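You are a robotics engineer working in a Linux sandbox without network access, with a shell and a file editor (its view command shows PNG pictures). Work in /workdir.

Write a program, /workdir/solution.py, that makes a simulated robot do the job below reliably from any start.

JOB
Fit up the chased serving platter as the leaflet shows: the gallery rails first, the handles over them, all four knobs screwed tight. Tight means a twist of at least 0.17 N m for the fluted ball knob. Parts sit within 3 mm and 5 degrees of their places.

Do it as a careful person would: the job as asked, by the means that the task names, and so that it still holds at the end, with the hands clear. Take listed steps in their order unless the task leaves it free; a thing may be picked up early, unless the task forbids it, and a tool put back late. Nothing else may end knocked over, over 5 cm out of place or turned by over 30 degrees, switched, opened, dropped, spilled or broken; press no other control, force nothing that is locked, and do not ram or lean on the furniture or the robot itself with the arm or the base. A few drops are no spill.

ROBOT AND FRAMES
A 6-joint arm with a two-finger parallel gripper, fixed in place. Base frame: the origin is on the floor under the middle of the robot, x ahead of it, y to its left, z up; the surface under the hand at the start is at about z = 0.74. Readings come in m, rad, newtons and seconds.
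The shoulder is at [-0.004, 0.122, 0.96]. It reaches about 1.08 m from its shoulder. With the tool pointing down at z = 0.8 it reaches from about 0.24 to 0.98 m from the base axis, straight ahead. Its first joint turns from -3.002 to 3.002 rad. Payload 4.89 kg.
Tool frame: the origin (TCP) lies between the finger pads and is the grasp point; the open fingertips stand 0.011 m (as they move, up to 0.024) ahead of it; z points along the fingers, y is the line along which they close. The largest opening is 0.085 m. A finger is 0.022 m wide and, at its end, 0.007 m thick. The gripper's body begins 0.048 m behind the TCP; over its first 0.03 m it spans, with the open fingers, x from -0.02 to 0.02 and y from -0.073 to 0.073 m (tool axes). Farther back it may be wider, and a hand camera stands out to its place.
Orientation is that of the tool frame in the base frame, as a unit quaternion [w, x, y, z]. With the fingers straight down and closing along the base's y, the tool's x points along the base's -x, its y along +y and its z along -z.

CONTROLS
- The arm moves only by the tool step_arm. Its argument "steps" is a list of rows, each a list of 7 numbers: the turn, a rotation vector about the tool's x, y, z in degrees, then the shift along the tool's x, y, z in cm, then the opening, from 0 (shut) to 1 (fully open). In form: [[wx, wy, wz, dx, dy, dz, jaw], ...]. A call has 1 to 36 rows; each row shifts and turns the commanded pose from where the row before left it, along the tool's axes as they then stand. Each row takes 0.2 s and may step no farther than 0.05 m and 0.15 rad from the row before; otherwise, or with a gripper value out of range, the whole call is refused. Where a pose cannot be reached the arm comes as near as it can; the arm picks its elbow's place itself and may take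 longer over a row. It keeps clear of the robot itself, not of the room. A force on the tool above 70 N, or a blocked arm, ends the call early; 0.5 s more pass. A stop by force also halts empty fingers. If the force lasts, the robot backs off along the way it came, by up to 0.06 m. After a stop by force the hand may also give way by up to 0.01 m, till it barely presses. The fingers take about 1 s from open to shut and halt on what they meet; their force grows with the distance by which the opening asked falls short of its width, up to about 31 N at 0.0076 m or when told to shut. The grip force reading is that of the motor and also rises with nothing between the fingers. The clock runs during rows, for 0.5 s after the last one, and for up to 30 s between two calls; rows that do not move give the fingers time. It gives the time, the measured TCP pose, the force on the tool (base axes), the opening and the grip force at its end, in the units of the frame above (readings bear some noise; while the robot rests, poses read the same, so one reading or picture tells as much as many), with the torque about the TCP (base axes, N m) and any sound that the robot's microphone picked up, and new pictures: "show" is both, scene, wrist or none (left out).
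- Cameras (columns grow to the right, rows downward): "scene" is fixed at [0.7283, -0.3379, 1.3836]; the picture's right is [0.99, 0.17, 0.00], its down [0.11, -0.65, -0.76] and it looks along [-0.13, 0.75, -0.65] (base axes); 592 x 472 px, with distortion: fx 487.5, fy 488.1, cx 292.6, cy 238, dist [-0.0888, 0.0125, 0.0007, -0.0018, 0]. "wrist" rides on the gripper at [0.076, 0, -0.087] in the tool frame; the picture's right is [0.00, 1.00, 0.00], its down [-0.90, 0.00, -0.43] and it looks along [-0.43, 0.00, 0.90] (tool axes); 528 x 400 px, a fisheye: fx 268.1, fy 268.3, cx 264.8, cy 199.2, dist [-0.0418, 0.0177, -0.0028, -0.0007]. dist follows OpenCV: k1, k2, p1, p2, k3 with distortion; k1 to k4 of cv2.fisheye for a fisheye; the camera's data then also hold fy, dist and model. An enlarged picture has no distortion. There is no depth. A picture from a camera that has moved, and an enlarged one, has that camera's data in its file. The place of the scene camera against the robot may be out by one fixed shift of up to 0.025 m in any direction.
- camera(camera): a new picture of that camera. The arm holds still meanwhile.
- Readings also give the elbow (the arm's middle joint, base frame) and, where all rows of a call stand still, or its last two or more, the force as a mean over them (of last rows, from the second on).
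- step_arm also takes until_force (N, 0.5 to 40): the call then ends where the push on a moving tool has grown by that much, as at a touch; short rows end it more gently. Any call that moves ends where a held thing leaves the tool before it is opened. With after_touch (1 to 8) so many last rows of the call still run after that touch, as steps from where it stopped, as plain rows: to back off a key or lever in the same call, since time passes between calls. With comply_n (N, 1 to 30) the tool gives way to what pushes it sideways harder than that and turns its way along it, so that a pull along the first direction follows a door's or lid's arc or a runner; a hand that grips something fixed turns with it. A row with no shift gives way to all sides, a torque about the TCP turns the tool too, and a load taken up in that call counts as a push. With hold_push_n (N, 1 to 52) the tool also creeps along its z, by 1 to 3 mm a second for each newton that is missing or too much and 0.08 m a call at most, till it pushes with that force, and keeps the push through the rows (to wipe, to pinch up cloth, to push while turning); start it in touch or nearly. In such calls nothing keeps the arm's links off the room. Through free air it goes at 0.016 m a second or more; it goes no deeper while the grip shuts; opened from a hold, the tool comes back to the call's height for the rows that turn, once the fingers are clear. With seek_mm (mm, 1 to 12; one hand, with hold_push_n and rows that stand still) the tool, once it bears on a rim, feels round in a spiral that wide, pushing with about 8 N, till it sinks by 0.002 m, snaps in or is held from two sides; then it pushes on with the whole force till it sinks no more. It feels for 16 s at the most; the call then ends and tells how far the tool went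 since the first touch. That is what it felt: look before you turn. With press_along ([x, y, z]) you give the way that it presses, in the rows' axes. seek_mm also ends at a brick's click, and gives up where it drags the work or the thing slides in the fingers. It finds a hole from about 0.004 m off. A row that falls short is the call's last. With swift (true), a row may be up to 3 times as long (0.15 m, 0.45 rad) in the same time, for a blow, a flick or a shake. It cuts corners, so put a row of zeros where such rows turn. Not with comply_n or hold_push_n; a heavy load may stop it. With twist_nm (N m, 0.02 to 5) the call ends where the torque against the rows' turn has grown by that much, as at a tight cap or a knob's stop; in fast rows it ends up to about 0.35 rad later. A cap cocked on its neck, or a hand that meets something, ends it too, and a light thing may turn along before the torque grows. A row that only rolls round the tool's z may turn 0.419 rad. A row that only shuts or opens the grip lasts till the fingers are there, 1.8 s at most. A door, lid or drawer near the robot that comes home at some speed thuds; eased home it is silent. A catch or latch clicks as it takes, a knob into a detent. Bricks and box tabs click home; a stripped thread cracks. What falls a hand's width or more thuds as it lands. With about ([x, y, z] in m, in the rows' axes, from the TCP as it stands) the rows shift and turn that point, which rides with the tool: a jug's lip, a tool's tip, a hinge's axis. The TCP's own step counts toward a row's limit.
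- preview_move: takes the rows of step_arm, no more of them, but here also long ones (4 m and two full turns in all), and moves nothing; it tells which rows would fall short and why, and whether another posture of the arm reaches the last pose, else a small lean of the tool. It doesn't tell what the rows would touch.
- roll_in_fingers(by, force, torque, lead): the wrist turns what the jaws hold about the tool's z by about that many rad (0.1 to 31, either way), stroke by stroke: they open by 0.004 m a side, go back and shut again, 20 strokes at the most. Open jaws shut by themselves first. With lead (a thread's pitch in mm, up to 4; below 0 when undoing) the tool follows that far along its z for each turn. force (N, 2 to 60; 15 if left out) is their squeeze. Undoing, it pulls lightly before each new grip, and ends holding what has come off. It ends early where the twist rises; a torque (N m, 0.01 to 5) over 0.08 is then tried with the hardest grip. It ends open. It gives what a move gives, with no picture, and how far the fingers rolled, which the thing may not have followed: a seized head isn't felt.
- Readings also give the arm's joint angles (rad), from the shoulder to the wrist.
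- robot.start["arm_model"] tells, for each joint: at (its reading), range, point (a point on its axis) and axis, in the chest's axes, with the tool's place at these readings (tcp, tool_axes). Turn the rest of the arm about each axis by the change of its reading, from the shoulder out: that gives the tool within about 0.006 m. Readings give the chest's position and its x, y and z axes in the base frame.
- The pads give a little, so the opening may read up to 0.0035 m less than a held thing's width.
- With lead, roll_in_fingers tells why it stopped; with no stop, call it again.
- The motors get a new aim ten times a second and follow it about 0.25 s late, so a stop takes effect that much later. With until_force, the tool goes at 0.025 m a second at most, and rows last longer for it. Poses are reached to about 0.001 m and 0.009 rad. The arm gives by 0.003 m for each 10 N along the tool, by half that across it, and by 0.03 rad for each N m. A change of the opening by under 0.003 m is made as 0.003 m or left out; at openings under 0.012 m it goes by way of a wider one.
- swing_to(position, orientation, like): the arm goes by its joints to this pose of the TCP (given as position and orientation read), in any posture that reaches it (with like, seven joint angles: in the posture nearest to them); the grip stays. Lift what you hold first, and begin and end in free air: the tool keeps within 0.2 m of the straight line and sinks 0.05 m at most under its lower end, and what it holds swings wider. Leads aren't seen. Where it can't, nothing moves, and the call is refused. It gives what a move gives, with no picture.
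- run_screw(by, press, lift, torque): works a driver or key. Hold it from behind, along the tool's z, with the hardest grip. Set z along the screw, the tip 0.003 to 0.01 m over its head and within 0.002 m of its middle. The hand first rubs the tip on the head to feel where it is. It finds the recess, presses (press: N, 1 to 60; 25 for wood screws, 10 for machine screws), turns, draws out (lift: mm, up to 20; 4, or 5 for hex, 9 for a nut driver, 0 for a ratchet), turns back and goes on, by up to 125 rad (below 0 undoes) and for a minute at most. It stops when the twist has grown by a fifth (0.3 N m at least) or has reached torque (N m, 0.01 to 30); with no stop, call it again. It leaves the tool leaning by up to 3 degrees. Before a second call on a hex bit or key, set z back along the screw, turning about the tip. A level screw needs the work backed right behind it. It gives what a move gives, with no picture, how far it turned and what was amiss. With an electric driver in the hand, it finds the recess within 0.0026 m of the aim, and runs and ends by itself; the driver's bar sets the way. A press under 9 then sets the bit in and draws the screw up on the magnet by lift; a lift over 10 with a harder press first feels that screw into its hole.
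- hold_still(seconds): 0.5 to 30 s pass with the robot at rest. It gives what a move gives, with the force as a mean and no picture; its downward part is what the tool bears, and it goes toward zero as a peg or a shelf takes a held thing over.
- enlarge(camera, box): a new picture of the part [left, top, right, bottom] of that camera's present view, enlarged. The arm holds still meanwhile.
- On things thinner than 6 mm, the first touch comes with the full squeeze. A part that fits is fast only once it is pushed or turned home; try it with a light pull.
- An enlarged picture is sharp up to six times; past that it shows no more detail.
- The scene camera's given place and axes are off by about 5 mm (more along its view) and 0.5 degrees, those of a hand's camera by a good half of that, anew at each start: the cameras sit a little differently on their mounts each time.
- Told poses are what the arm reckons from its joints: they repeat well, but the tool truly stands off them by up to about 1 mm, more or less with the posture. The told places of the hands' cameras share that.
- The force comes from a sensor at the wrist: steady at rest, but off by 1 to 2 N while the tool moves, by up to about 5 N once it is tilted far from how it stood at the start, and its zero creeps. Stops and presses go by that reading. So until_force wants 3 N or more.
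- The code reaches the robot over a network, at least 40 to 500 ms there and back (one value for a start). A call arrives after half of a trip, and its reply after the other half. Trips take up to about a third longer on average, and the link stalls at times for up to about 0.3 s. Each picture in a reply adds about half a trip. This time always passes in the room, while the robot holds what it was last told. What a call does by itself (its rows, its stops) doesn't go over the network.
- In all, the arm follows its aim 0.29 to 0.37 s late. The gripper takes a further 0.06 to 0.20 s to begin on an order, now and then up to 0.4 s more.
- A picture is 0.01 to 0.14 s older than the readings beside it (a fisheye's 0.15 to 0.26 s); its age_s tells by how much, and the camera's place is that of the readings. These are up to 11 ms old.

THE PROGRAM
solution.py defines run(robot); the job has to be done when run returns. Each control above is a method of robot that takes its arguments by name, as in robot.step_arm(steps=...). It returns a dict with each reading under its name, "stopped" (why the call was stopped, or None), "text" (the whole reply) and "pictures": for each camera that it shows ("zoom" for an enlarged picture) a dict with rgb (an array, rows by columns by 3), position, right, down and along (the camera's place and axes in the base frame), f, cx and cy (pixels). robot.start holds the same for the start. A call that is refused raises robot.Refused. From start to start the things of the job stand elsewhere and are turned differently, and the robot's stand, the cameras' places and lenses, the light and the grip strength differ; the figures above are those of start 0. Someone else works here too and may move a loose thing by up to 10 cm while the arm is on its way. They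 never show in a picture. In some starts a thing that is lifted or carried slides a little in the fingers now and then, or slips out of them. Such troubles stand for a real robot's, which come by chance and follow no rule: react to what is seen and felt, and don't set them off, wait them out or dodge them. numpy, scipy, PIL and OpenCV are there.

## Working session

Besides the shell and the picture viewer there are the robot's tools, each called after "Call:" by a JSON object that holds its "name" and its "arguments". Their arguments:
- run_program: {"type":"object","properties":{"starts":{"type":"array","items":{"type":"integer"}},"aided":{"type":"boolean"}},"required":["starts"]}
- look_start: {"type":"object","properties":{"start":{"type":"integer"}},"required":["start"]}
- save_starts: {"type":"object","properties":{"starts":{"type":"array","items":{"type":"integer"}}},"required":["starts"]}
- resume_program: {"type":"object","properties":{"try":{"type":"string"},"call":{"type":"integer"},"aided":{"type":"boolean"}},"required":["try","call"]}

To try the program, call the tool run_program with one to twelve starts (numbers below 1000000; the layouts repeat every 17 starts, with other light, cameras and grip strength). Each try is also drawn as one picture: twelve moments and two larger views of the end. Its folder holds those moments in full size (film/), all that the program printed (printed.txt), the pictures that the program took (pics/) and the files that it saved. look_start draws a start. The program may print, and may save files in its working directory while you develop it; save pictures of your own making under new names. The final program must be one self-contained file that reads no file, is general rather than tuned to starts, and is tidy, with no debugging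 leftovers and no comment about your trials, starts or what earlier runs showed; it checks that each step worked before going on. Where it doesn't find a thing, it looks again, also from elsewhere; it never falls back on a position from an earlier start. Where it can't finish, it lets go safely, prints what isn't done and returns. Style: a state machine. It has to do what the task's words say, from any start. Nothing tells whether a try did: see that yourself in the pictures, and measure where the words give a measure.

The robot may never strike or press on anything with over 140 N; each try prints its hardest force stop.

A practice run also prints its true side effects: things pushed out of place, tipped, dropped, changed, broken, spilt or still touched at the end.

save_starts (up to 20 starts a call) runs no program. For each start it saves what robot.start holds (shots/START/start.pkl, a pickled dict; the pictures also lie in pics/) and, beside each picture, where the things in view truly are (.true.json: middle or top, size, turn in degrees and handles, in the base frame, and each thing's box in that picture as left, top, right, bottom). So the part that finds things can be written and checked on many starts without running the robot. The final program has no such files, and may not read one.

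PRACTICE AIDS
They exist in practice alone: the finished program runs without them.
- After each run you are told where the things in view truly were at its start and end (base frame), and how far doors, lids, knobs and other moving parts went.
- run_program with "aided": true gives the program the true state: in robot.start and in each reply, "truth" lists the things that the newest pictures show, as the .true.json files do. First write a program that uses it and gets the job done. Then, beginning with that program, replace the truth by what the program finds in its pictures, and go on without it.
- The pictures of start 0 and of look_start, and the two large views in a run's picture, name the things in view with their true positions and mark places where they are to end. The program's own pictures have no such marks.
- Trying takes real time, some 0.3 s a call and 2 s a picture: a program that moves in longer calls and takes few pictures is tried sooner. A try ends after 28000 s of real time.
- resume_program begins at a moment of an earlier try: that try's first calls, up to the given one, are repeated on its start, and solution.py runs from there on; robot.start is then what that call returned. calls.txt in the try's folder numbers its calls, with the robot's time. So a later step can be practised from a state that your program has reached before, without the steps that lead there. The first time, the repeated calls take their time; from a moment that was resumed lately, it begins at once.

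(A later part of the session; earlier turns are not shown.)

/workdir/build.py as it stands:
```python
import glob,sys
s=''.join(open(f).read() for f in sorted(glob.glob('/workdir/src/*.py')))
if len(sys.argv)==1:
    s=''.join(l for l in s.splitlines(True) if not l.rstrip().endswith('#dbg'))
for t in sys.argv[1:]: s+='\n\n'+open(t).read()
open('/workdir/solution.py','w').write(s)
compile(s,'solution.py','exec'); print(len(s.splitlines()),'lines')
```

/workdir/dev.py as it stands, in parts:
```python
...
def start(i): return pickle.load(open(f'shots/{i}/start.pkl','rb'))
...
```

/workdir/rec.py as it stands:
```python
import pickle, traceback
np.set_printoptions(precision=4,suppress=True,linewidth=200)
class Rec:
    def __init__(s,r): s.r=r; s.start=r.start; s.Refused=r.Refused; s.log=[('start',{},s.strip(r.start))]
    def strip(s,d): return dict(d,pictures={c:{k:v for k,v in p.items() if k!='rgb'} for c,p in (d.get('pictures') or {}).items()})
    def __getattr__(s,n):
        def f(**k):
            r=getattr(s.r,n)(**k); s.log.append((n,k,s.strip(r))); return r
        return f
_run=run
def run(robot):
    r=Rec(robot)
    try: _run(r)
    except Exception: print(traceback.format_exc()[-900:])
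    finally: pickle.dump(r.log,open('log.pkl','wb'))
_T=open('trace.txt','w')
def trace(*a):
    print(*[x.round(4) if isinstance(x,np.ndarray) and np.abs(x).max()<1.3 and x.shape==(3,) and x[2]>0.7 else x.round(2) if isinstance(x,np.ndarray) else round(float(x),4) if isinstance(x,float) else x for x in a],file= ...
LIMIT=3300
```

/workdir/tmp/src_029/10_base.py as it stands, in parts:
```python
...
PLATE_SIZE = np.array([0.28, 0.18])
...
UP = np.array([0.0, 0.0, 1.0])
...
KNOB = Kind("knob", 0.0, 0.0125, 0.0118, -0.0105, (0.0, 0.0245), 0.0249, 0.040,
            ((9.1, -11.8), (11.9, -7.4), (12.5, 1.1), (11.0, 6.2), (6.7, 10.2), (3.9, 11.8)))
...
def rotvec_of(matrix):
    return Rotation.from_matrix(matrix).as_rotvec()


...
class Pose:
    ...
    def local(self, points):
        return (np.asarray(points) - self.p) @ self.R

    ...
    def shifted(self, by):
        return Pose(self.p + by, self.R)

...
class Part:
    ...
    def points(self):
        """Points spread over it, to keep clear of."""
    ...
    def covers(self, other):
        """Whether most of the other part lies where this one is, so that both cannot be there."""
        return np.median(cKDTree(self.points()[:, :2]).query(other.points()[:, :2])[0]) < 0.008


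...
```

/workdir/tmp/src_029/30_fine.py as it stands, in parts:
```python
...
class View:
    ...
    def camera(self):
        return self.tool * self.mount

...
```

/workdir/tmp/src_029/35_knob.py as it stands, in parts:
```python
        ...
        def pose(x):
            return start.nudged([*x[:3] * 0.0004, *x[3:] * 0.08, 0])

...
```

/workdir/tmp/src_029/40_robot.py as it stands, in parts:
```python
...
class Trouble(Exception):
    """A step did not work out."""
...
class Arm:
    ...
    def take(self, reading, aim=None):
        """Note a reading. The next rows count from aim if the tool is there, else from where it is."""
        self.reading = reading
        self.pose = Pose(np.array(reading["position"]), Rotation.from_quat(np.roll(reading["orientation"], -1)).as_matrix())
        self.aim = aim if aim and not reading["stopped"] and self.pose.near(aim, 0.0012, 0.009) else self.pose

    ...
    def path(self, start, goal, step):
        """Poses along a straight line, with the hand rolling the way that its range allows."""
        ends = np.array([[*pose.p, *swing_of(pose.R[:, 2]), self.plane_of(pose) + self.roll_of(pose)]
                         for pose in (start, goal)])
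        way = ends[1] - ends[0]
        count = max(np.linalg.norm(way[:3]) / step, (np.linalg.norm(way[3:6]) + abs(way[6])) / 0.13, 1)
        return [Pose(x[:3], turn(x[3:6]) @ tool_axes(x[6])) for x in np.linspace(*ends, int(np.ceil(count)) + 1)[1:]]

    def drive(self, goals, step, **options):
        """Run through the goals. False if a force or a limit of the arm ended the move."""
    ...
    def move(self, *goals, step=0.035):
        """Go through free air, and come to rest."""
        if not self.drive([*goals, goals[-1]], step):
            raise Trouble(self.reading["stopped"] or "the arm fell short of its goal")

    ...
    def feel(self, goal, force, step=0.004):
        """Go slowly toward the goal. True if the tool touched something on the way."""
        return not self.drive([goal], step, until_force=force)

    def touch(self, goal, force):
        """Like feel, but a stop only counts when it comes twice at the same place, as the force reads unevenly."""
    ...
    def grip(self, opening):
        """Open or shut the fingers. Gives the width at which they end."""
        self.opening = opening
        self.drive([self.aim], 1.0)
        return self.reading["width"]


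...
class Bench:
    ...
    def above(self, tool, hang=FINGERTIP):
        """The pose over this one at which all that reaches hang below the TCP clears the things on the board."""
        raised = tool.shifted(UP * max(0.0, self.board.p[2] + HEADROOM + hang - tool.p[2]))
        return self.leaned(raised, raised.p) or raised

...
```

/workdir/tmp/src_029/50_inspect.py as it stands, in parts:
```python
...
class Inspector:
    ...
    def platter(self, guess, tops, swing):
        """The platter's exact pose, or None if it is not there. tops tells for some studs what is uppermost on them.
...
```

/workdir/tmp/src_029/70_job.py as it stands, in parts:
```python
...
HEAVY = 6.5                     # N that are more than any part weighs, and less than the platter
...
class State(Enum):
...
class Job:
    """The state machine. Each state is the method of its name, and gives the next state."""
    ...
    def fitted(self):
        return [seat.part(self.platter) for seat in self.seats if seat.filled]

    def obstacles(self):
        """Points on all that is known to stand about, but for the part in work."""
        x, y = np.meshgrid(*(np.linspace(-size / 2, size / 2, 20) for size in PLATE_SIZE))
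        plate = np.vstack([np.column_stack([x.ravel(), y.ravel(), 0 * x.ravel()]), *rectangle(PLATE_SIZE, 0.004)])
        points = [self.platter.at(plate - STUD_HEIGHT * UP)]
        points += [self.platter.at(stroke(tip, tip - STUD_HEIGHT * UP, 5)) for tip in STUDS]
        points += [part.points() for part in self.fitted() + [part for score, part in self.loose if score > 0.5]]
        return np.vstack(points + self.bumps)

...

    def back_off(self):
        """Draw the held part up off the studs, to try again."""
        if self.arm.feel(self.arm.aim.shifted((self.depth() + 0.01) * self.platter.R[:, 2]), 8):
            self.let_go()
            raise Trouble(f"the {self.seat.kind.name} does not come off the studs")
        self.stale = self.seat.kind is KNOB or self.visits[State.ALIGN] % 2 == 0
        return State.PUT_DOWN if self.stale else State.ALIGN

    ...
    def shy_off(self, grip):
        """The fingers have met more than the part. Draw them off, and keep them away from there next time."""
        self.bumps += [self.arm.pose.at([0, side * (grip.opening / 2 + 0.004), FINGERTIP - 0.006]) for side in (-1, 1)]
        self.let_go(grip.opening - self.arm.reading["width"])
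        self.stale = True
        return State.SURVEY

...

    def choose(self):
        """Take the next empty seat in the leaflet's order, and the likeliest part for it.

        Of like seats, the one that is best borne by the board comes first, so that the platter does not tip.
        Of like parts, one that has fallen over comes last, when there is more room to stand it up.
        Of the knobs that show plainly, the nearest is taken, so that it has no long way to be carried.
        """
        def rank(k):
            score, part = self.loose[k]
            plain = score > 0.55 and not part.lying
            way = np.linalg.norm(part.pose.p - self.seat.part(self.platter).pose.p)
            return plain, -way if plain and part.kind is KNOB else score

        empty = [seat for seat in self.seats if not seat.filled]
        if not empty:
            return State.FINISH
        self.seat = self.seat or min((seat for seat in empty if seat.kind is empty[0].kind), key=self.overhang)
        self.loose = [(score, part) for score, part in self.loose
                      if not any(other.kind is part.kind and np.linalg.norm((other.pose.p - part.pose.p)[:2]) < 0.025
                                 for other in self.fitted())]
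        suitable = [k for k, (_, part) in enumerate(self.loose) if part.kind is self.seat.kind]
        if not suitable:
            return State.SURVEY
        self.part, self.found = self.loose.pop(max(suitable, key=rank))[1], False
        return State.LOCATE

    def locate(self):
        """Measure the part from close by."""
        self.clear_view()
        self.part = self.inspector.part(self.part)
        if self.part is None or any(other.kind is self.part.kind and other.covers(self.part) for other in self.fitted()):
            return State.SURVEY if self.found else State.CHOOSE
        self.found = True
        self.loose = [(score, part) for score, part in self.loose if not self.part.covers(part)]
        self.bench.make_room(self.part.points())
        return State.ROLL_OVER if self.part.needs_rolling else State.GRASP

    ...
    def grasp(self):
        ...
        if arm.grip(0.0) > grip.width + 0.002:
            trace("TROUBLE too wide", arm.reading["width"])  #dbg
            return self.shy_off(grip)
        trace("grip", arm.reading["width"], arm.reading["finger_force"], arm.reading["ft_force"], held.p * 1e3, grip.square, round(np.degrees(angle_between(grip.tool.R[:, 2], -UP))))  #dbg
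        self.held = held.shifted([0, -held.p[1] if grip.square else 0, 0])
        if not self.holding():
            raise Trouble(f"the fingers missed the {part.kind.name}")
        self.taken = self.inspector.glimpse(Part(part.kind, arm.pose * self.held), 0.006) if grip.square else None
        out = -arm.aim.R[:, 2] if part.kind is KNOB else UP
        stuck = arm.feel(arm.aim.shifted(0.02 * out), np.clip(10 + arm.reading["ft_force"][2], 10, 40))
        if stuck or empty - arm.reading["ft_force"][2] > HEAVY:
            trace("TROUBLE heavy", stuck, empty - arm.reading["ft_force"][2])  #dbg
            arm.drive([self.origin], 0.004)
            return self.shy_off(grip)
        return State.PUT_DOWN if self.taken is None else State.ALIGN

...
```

```bash
cd /workdir; cmp solution.py tmp/solution_030.py && echo same; for f in runs/0{1[5-9],2[0-9],3[01]}_*/trace.txt; do python3 - "$f" <<'E'
import sys,re
f=sys.argv[1]; T=open(f).read().splitlines(); kind=None; st=None
for i,l in enumerate(T):
    if l.startswith('=='): st=l.split()[1] if l.split()[1]!='RECOVER' else st
    if l.startswith('grip '): w=float(l.split()[1]); kind='rail' if w<0.008 else 'handle' if w<0.02 else 'knob'
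    if 'slipped out' in l or 'left the tool' in l and l.startswith('TROUBLE'):
        print(f.split('/')[1],kind,st,l[l.find('['):])
E
done; cat sm.sh; cat src/30_fine.py
```

```text
same
015_start75 handle ALIGN [0.8261 0.2485 0.8944]
015_start75 knob ALIGN [0.4462 0.5205 0.8683]
015_start83 knob ALIGN [0.6581 0.0794 0.8698]
015_start84 rail ALIGN [0.4758 0.5682 0.8748]
016_start103 rail ALIGN [0.4884 0.4288 0.8733]
016_start105 handle ALIGN [0.6492 0.2315 0.8955]
016_start105 knob ALIGN [0.838  0.0736 0.8703]
016_start116 handle PUT_DOWN [0.7527 0.2854 0.8694]
016_start146 knob ALIGN [0.6683 0.1652 0.8682]
016_start146 knob ALIGN [0.5553 0.5139 0.8693]
017_start151 knob ALIGN [0.6141 0.0615 0.8697]
017_start155 rail ALIGN [0.7632 0.1376 0.8726]
017_start157 rail PUT_DOWN [0.4993 0.5389 0.817 ]
017_start163 handle ALIGN [0.3498 0.5718 0.8953]
018_start157 handle ALIGN [0.555  0.5244 0.8955]
018_start158 rail ALIGN [0.672  0.1577 0.8729]
018_start158 handle PUT_DOWN [0.6863 0.1799 0.8689]
018_start158 knob ALIGN [0.2633 0.436  0.8047]
018_start164 knob GRASP [0.7698 0.3737 0.7978]
018_start166 handle ALIGN [0.2942 0.5335 0.8947]
019_start177 rail PUT_DOWN [0.704  0.2608 0.8691]
020_start184 rail PUT_DOWN [0.7009 0.3078 0.8685]
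020_start248 rail ROLL_OVER [0.4439 0.3674 0.7788]
021_start306 rail PUT_DOWN [0.8535 0.0262 0.7937]
027_start500 handle ALIGN [0.8182 0.2496 0.8959]
027_start500 handle ALIGN [0.4736 0.4947 0.8946]
027_start500 handle ALIGN [0.444  0.4883 0.894 ]
027_start500 knob ALIGN [0.4532 0.6152 0.8045]
027_start501 knob PUT_DOWN [ 0.4269 -0.2556  0.8037]
027_start503 knob ALIGN [0.6676 0.2064 0.8036]
028_start521 handle ALIGN [0.5149 0.6456 0.8952]
028_start521 knob ALIGN [0.7596 0.3341 0.803 ]
028_start521 knob ALIGN [0.509  0.7615 0.804 ]
028_start527 rail PUT_DOWN [0.8497 0.029  0.8731]
028_start527 knob PUT_DOWN [0.6859 0.2074 0.8021]
028_start528 rail ALIGN [0.6551 0.2179 0.8719]
029_start526 handle ALIGN [0.7294 0.3888 0.8951]
029_start526 knob PUT_DOWN [0.5003 0.6288 0.807 ]
029_start528 knob ALIGN [0.6909 0.2596 0.803 ]
031_start600 handle ALIGN [0.3827 0.4801 0.8957]
#!/bin/bash
# short view of a trace: one line per event
grep -v -E "^(==|\[|glimpse|platter|  |entry|check|roll [0-9]|first|on seat)" runs/$1/trace.txt | sed -E 's/\[\([^]]*\)\]//; s/\[None[^]]*\]//; s/ +/ /g; s/the commanded pose.*one//' | cut -c1-${2:-120}


# ---------------------------------------------------------------- pictures

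CAMERA = Pose(np.array([0.0764, 0.0, -0.087]),
              np.array([[0, 1, 0], [-0.90283, 0, -0.43], [-0.43, 0, 0.90283]]).T)
MOUNT_SPREAD = (0.003, 0.003, 0.003, 0.005, 0.005, 0.005)       # how far the camera may sit off that: shifts, then turns

# ways to mix a picture's (logarithmic) colours before its edges are taken
PLAIN = np.eye(3, dtype=np.float32)
VIVID = 3 * PLAIN - 2 / 3
GOLD = np.array([[0, 0, 0], [2, 2, 2], [-2, -2, -2]], np.float32)


@dataclass
class View:
    """An enlarged picture of the hand camera, with the tool's pose and the camera's place on the tool."""
    rgb: np.ndarray
    f: float
    centre: np.ndarray
    tool: Pose
    mount: Pose
    stand: float                # when the arm came to that pose; views with the same stand share its error

    @staticmethod
    def of(picture, mount, stand=0.0):
        told = Pose(np.array(picture["position"], float), frame(np.array(picture["right"]), picture["along"]))
        return View(picture["rgb"], picture["f"], np.array([picture["cx"], picture["cy"]]),
                    told * CAMERA.inverse(), mount, stand)

    @property
    def camera(self):
        return self.tool * self.mount

    def project(self, points, mount=None):
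        local = (self.tool * (mount or self.mount)).local(points)
        return local[..., :2] / np.maximum(local[..., 2:], 1e-6) * self.f + self.centre

    def onto(self, point, origin, normal):
        """Where the ray through a point meets a plane."""
        eye = self.camera.p
        return eye + (point - eye) * ((origin - eye) @ normal) / ((point - eye) @ normal)

    def holds(self, points, margin=0):
        pixels = self.project(points)
        size = np.array(self.rgb.shape[1::-1])
        return np.all((pixels >= margin) & (pixels <= size - 1 - margin), axis=-1)

    def sample(self, points, blur=0.0):
        """Colours at a 2-D array of points."""
        rgb = cv2.GaussianBlur(self.rgb, (0, 0), blur) if blur > 0.7 else self.rgb
        return cv2.remap(rgb.astype(np.float32), self.project(points).astype(np.float32), None, cv2.INTER_LINEAR,
                         borderMode=cv2.BORDER_REPLICATE)


class Patch:
    """A view laid flat on a plane, with the directions of its edges."""

    def __init__(self, view, plane, half, step, mix=PLAIN, crisp=0.0, floor=1e-6):
        self.view, self.plane, self.step = view, plane, step
        self.n = int(round(half / step))
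        ticks = np.arange(-self.n, self.n + 1) * step
        x, y = np.meshgrid(ticks, ticks)
        self.points = plane.at(np.dstack([x, y, 0 * x]))
        self.seen = view.holds(self.points, 2)
        pixel = np.linalg.norm(plane.p - view.camera.p) / view.f
        self.rgb = view.sample(self.points, 0.4 * step / pixel)
        smooth = np.log(cv2.GaussianBlur(self.rgb, (0, 0), max(0.8, pixel / step)) + 12) @ mix
        gx = cv2.Sobel(smooth, -1, 1, 0) * self.seen[..., None]
        gy = cv2.Sobel(smooth, -1, 0, 1) * self.seen[..., None]
        slope = (gx + 1j * gy).astype(np.complex64)
        power = (np.abs(slope) ** 2).mean(-1)
        grain = np.median(power[self.seen]) if self.seen.any() else 0.0
        faint = floor + 2 * grain + crisp * cv2.GaussianBlur(power, (0, 0), 4.0)
        self.lines = (slope ** 2).mean(-1) / (power + faint)        # edge directions, either way round
        self.rises = slope.mean(-1) / np.sqrt(power + faint)        # which way it gets brighter

    def flatten(self, points):
        """Where points show in the patch, as complex numbers in pixels from its middle."""
        eye, local = self.plane.local(self.view.camera.p), self.plane.local(points)
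        flat = eye + (local - eye) * (eye[2] / (eye[2] - local[..., 2:]))
        return (flat[..., 0] + 1j * flat[..., 1]) / self.step

    def match(self, line, reach, bright=0):
        """How well a closed or open line of points fits the edges, for each shift up to reach.

        bright is +1 if the left of the line has to be the brighter side, -1 the darker, 0 either.
        """
        flat = self.flatten(line)
        normals = 1j * np.gradient(flat)
        normals /= np.abs(normals) + 1e-9
        r = int(reach / self.step)
        image = self.rises if bright else self.lines
        weights = bright * np.conj(normals) if bright else np.conj(normals) ** 2
        pad = max(0, r + int(np.abs(flat).max()) + 2 - self.n)
        image = np.pad(image, pad) if pad else image
        total = np.zeros((2 * r + 1, 2 * r + 1), np.complex64)
        for spot, weight in zip(flat, weights.astype(np.complex64)):
            col, row = (int(round(c)) + self.n + pad - r for c in (spot.real, spot.imag))
            total += weight * image[row:row + 2 * r + 1, col:col + 2 * r + 1]
        return total.real / len(flat)

    def support(self, line):
        """How well each point of a line fits the edges just where it is."""
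        flat = self.flatten(line)
        normals = 1j * np.gradient(flat)
        edges = map_coordinates(self.lines, [flat.imag + self.n, flat.real + self.n], order=1)
        return (edges * np.conj(normals / (np.abs(normals) + 1e-9)) ** 2).real

    def peaks(self, scores, count=1, apart=0.005, least=-1.0):
        """The best places of a map from match, as (score, point)."""
        top = maximum_filter(scores, size=2 * int(apart / self.step) + 1)
        rows, cols = np.nonzero((scores >= top) & (scores > least))
        r = len(scores) // 2
        return [(float(scores[rows[k], cols[k]]), self.plane.at(np.array([cols[k] - r, rows[k] - r, 0]) * self.step))
                for k in np.argsort(-scores[rows, cols])[:count]]


class Mosaic(Patch):
    """Several views laid flat on one plane. With sharp, each spot is taken mainly from the view most straight above it."""

    def __init__(self, views, plane, half, step, mix, sharp=0):
        self.view, self.plane, self.step, self.n = views[0], plane, step, int(round(half / step))
        lines, rises, shares = 0, 0, 1e-9
        for view in views:
            patch = Patch(view, plane, half, step, mix, floor=0.6)
            share = patch.seen / np.linalg.norm(patch.points - view.camera.p, axis=-1) ** sharp
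            lines, rises, shares = lines + share * patch.lines, rises + share * patch.rises, shares + share
        self.lines, self.rises = (lines / shares).astype(np.complex64), (rises / shares).astype(np.complex64)

    def search(self, shape, yaws, bright=False, count=1):
        """The poses in the plane, as (score, pose), at which a shape fits best. A shape is a list of lines."""
        def planes(image):
            return np.dstack([image.real, image.imag]).astype(np.float32)

        image, found = planes(self.rises if bright else self.lines), []
        for yaw in yaws:
            lines = [line @ [1, 1j, 0] * np.exp(1j * yaw) / self.step for line in shape]
            spots, normals = np.hstack(lines), np.exp(1j * np.angle(1j * np.hstack([np.gradient(line) for line in lines])))
            r = int(np.abs(spots).max()) + 1
            stencil = np.zeros((2 * r + 1, 2 * r + 1), complex)
            np.add.at(stencil, tuple(np.round([spots.imag + r, spots.real + r]).astype(int)), normals ** (1 if bright else 2))
            scores = cv2.matchTemplate(image, planes(stencil), cv2.TM_CCORR) / len(spots)
            found += [(score, Pose(point, self.plane.R @ turn(UP * yaw))) for score, point in self.peaks(scores, count, 0.02)]
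        return sorted(found, key=lambda entry: -entry[0])


def circle(plane, radius, count=40, start=0.0, span=2 * np.pi, below=0.0):
    angles = start + (np.arange(count) + 0.5) / count * span
    return plane.at(np.column_stack([radius * np.cos(angles), radius * np.sin(angles), 0 * angles - below]))


def stroke(a, b, count=12):
    return a + (b - a) * np.linspace(0, 1, count)[:, None]


def rectangle(size, spacing, corner=0.0):
    """The four sides of a rectangle about the origin, anticlockwise, less the corners."""
    corners = np.sign(STUDS) * [*size / 2, 0]
    return [stroke(a + corner * unit(b - a), b - corner * unit(b - a), max(3, int(np.linalg.norm(b - a) / spacing)))
            for a, b in zip(corners, np.roll(corners, -1, axis=0))]


def polar(view, plane, radii):
    """Logarithmic colours along spokes from the plane's origin, and the spokes."""
    spokes = circle(Pose(np.zeros(3), np.eye(3)), 1.0, 72)
    return np.log(view.sample(plane.at(spokes[:, None] * np.asarray(radii)[None, :, None])) + 40), spokes


def sharpen_circle(view, plane, radius, slack, bright=0):
    """Fit a circle to the edge that runs within slack of a rough one. Gives its middle and radius."""
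    offsets = np.linspace(-2 * slack, 2 * slack, 65)
    colours, spokes = polar(view, plane, radius + offsets)
    slope = np.gradient(cv2.GaussianBlur(np.exp(colours), (0, 1), 2.0), axis=1)
    slope = np.maximum(-bright * slope.mean(-1), 0) if bright else np.linalg.norm(slope, axis=-1)
    slope *= np.exp(-(offsets / (1.5 * slack)) ** 4)
    found = offsets[slope.argmax(1)]
    trust = np.minimum(1, slope.max(1) / (np.median(slope.max(1)) + 1e-6))
    terms = np.column_stack([spokes[:, :2], np.ones(len(spokes))])
    fit = least_squares(lambda x: trust * (terms @ x - found) / slack, np.zeros(3), loss="cauchy", f_scale=0.15,
                        x_scale=slack).x
    return plane.at([fit[0], fit[1], 0]), radius + fit[2]


@dataclass
class Sighting:
    """A feature as seen in one view. Its point lies on the right ray; how far along is only rough."""
    view: View
    point: np.ndarray
    score: float
    sunk: float = 0.0           # how plainly an eye shows a countersink

    def miss(self, point, mount=None):
        """How far the sighting's ray passes from a point, across the picture."""
        pixels = self.view.project(point, mount) - self.view.project(self.point)
        return pixels * np.linalg.norm(point - self.view.camera.p) / self.view.f


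def find_stud(view, guess, axis, reach, under=None):
    """The middle of a stud's flat tip, or None. The eye of a part that lies under the tip helps to find it."""
    plane = Pose(guess, frame(view.camera.p - guess + 1e-4 * view.camera.R[:, 0], axis))
    patch = Patch(view, plane, reach + (0.022 if under else 0.008), 0.00016)
    tip = circle(plane, TIP_RADIUS)
    bright = patch.match(tip, reach, bright=1)
    scores = 0.45 * np.maximum(bright, 0.8 * patch.match(tip, reach))
    scores += 0.3 * patch.match(circle(plane, STUD_RADIUS, 24, np.pi / 2, np.pi, 0.0012), reach)
    for side in (-STUD_RADIUS, STUD_RADIUS):
        scores += 0.125 * patch.match(stroke(plane.at([0, side, -0.0015]), plane.at([0, side, -0.008]), 6), reach)
    if under:
        rims = patch.match(circle(plane, under.rim, 48, below=-under.seat - under.top), reach)
        scores += 0.6 * (maximum_filter(rims, 11) - rims.max())
    score, point = patch.peaks(scores)[0]
    if score < 0.4 or not view.holds(point, 8):
        return None
    if bright.flat[scores.argmax()] > 0.6:
        point, _ = sharpen_circle(view, Pose(point, plane.R), TIP_RADIUS, 0.0004, bright=1)
    return Sighting(view, point, score)


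def find_eye(view, guess, axis, rim, reach):
    """The middle of an eye's top face, or None."""
    plane = Pose(guess, frame(view.camera.R[:, 0], axis))
    patch = Patch(view, plane, reach + rim + 0.002, 0.00025, crisp=0.2)
    found = []
    for scale in (0.88, 0.94, 1.0, 1.06, 1.12):
        outer = patch.match(circle(plane, rim * scale, 56), reach)
        holes = [patch.match(circle(plane, radius * scale), reach) for radius in (HOLE_RADIUS, SINK_RADIUS)]
        found.append((*patch.peaks((outer + np.maximum(*holes)) / 2)[0], scale))
    score, point, scale = max(found, key=lambda entry: entry[0])
    if score < 0.6 or not view.holds(point, 8):
        return None
    point, radius = sharpen_circle(view, Pose(point, plane.R), HOLE_RADIUS * scale, 0.0005)
    rings, _ = polar(view, Pose(point, plane.R), radius + np.array([0.0006, 0.0018]) * scale)
    sunk = float(np.abs(rings[:, 0] - rings[:, 1]).mean())
    return Sighting(view, view.camera.p + (point - view.camera.p) * HOLE_RADIUS / radius, score, sunk)


def find_rim(view, guess, axis, rim, reach):
    """The middle of the top face of an eye that sits on a stud, or None."""
    plane = Pose(guess, frame(view.camera.p - guess + 1e-4 * view.camera.R[:, 0], axis))
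    patch = Patch(view, plane, reach + rim + 0.002, 0.00025, VIVID, crisp=0.3)
    scores = 0.65 * patch.match(circle(plane, rim, 56), reach)
    scores += 0.35 * patch.match(circle(plane, HOLE_RADIUS, 20, -np.pi / 2, np.pi), reach)
    score, point = patch.peaks(scores)[0]
    return Sighting(view, point, score) if score > 0.4 else None


def fit_pose(start, model, sightings, spread, mount=None, stray=0.0):
    """The pose that puts the model's points on their sightings, given as (index, Sighting or None).

    spread tells how far each of the six ways of start may be off, and stray how far the arm may be off at each stand.
    With mount, the camera's place on the tool is fitted too. Sightings that disagree are left out.
    Gives the pose, the mount and those kept.
    """
    sightings = [entry for entry in sightings if entry[1]]
    stands = sorted({sighting.view.stand for _, sighting in sightings})
    spread = np.concatenate([spread, MOUNT_SPREAD, np.full(3 * len(stands), stray)])

    def unpack(x):
        return start.nudged((x * spread)[:6]), mount and mount.nudged((x * spread)[6:12])

    def misses(x):
        (pose, fitted), strays = unpack(x), dict(zip(stands, (x * spread)[12:].reshape(-1, 3)))
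        return np.array([sighting.miss(pose.at(model[k]) + strays[sighting.view.stand], fitted) for k, sighting in sightings])

    while sightings:
        x = least_squares(lambda x: np.append(misses(x) / 0.0003, x), np.zeros(len(spread)), loss="soft_l1").x
        sizes = np.linalg.norm(misses(x), axis=1)
        if sizes.max() < 0.0012:
            return *unpack(x), sightings
        del sightings[sizes.argmax()]
    return start, mount, []
```

```bash
cd /workdir
python3 - <<'E'
p='src/70_job.py'; s=open(p).read()
old=s[s.index("    def choose(self):"):s.index("    def locate(self):")]
new='''    def choose(self):
        """Take the next empty seat in the leaflet's order, and the likeliest part for it.

        Of like seats, the one that is best borne by the board comes first, so that the platter does not tip.
        A bar that has been left on the plate comes first, as it is in the way. Else one that has fallen over
        comes last, when there is more room to stand it up.
        Of the knobs that show plainly, the nearest is taken, so that it has no long way to be carried.
        """
        def rank(k):
            score, part = self.loose[k]
            plain = score > 0.55 and not part.lying
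            if part.kind is KNOB:
                return plain, -np.linalg.norm(part.pose.p - self.seat.part(self.platter).pose.p) if plain else score
            return self.visits[State.GRASP] > 0 and self.on_plate(part), plain, score

        empty = [seat for seat in self.seats if not seat.filled]
        if not empty:
            return State.FINISH
        self.seat = self.seat or min((seat for seat in empty if seat.kind is empty[0].kind), key=self.overhang)
        self.loose = [(score, part) for score, part in self.loose if not self.is_fitted(part)]
        suitable = [k for k, (_, part) in enumerate(self.loose) if part.kind is self.seat.kind]
        if not suitable:
            return State.SURVEY
        self.part, self.found = self.loose.pop(max(suitable, key=rank))[1], False
        return State.LOCATE

'''
s=s.replace(old,new)
s=s.replace('''        if self.part is None or any(other.kind is self.part.kind and other.covers(self.part) for other in self.fitted()):
''','''        if self.part is None or self.is_fitted(self.part):
''')
s=s.replace('''    def obstacles(self):
''','''    def is_fitted(self, part):
        """Whether a part that was seen is one of those that are on their seats."""
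        return any(np.linalg.norm((other.pose.p - part.pose.p)[:2]) < 0.025 if part.kind is KNOB else other.covers(part)
                   for other in self.fitted() if other.kind is part.kind)

    def on_plate(self, part):
        return bool(np.all(np.abs(self.platter.local(part.points())[:, :2]) < PLATE_SIZE / 2, axis=1).any())

    def obstacles(self):
''')
old=s[s.index("        out = -arm.aim.R[:, 2] if part.kind is KNOB else UP"):s.index("        return State.PUT_DOWN if self.taken is None else State.ALIGN")]
new='''        if not self.lift(empty):
            arm.drive([self.origin], 0.004)
            return self.shy_off(grip)
'''
s=s.replace(old,new)
s=s.replace('''    def back_off(self):
''','''    def lift(self, empty):
        """Raise the part that has just been taken, a bar right clear of the studs. False if more than it comes along."""
        arm, knob = self.arm, self.part.kind is KNOB
        first = arm.aim.shifted(0.02 * (-arm.aim.R[:, 2] if knob else UP))
        for goal in [first] if knob else [first, self.bench.above(first, self.hang)]:
            stuck = arm.touch(goal, np.clip(10 + arm.reading["ft_force"][2], 10, 40))
            trace("TROUBLE heavy" if stuck or empty - arm.reading["ft_force"][2] > HEAVY else "lift", stuck, empty - arm.reading["ft_force"][2])  #dbg
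            if stuck or empty - arm.reading["ft_force"][2] > HEAVY:
                return False
        return True

    def back_off(self):
''').replace("stuck = arm.touch(goal, np.clip","stuck = arm.feel(goal, np.clip")
open(p,'w').write(s)
E
cat > tmp/tail_bars.py <<'E'
LIMIT = 3000
_carry = Job.carry
_st = {"n": 0, "seats": []}
def _things(self):
    t = self.robot.camera(camera="scene").get("truth") or []
    return t.get("things", t) if isinstance(t, dict) else t
def carry(self, goal, nearby=False):
    rng = _st.setdefault("rng", np.random.default_rng(int(abs(self.robot.start["pictures"]["scene"]["rgb"].sum()))))
    arm = self.arm
    if self.part.kind is not KNOB and self.taken is not None and not nearby and self.visits[State.ALIGN] and not any(s is self.seat for s in _st["seats"]):
        _st["seats"].append(self.seat)
        if _st["n"] < 2 and rng.random() < 0.6:
            _st["n"] += 1
            way = [self.bench.above(arm.aim, self.hang), self.bench.above(goal, self.hang)]
            between = arm.path(*way, 0.01); middle = between[len(between) // 2]
            way.insert(1, middle.shifted(-self.bench.board.R[:, 0] * max(0.0, self.bench.board.local(middle.p)[0])))
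            arm.move(way[0])
            poses = [arm.aim]
            for g in way[1:]:
                poses += arm.path(poses[-1], g, 0.035)
            poses += [poses[-1]] * 2
            over = [k for k, t in enumerate(poses[:-2]) if self.on_plate(Part(self.part.kind, t * self.held))] or [len(poses) - 3]
            k = max(1, over[int(rng.integers(len(over)))])
            ps = poses[:k + 3]
            rows = [[*np.degrees(rotvec_of(a.R.T @ b.R)), *100 * a.local(b.p), (0.0 if i < k else 0.45)] for i, (a, b) in enumerate(zip(ps, ps[1:]))]
            for first in range(0, len(rows), 36):
                arm.take(self.robot.step_arm(steps=np.array(rows[first:first + 36]).tolist()))
            self.robot.hold_still(seconds=2)
            arm.grip(0.0)
            at = poses[k].at(self.held.p)
            near = sorted([x for x in _things(self) if self.part.kind.name in x.get("name", "")], key=lambda x: np.linalg.norm(np.array(x["centre"])[:2] - at[:2]))[:1]
            trace("DROP", self.part.kind.name, (1e3 * self.platter.local(at)).round().tolist(), "now", [((1e3 * self.platter.local(np.array(x["centre"]))).round().astype(int).tolist()) for x in near])
            raise Trouble("dropped on purpose")
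    return _carry(self, goal, nearby)
Job.carry = carry
_choose = Job.choose
def choose(self):
    if all(seat.filled for seat in self.seats[:4]):
        trace("BARS DONE"); return State.FINISH
    return _choose(self)
Job.choose = choose
E
python3 build.py rec.py tmp/tail_bars.py; python3 - <<'E'
import json,glob
f=sorted(glob.glob('/workdir/shots/*/*scene*.true.json')+glob.glob('/workdir/shots/*/pics/*scene*.true.json'))[0]
print(f); print(open(f).read()[:900])
E
```

```text
1770 lines
/workdir/shots/0/pics/000_scene.true.json
{"time_s": 0.0, "things": [{"name": "chased serving platter", "centre": [0.643, 0.383, 0.77], "size": [0.28, 0.18, 0.049], "yaw": 36.0, "tilt": 2, "foot_top_z": [0.74, 0.8], "box": [233, 179, 394, 276]}, {"name": "pierced gallery rail", "centre": [0.506, 0.436, 0.759], "size": [0.262, 0.018, 0.018], "yaw": 43.0, "tilt": 0, "foot_top_z": [0.75, 0.768], "box": [194, 180, 305, 231]}, {"name": "arched scroll handle", "centre": [0.462, 0.483, 0.775], "size": [0.022, 0.166, 0.05], "yaw": -47.0, "tilt": 0, "foot_top_z": [0.75, 0.8], "box": [202, 171, 271, 206]}, {"name": "pierced gallery rail", "centre": [0.63, 0.09, 0.759], "size": [0.262, 0.018, 0.018], "yaw": 135.0, "tilt": 0, "foot_top_z": [0.75, 0.768], "box": [233, 291, 335, 414]}, {"name": "arched scroll handle", "centre": [0.864, 0.148, 0.775], "size": [0.022, 0.166, 0.05], "yaw": -27.0, "tilt": 0, "foot_top_z": [0.75, 0.8], "box": [403
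```

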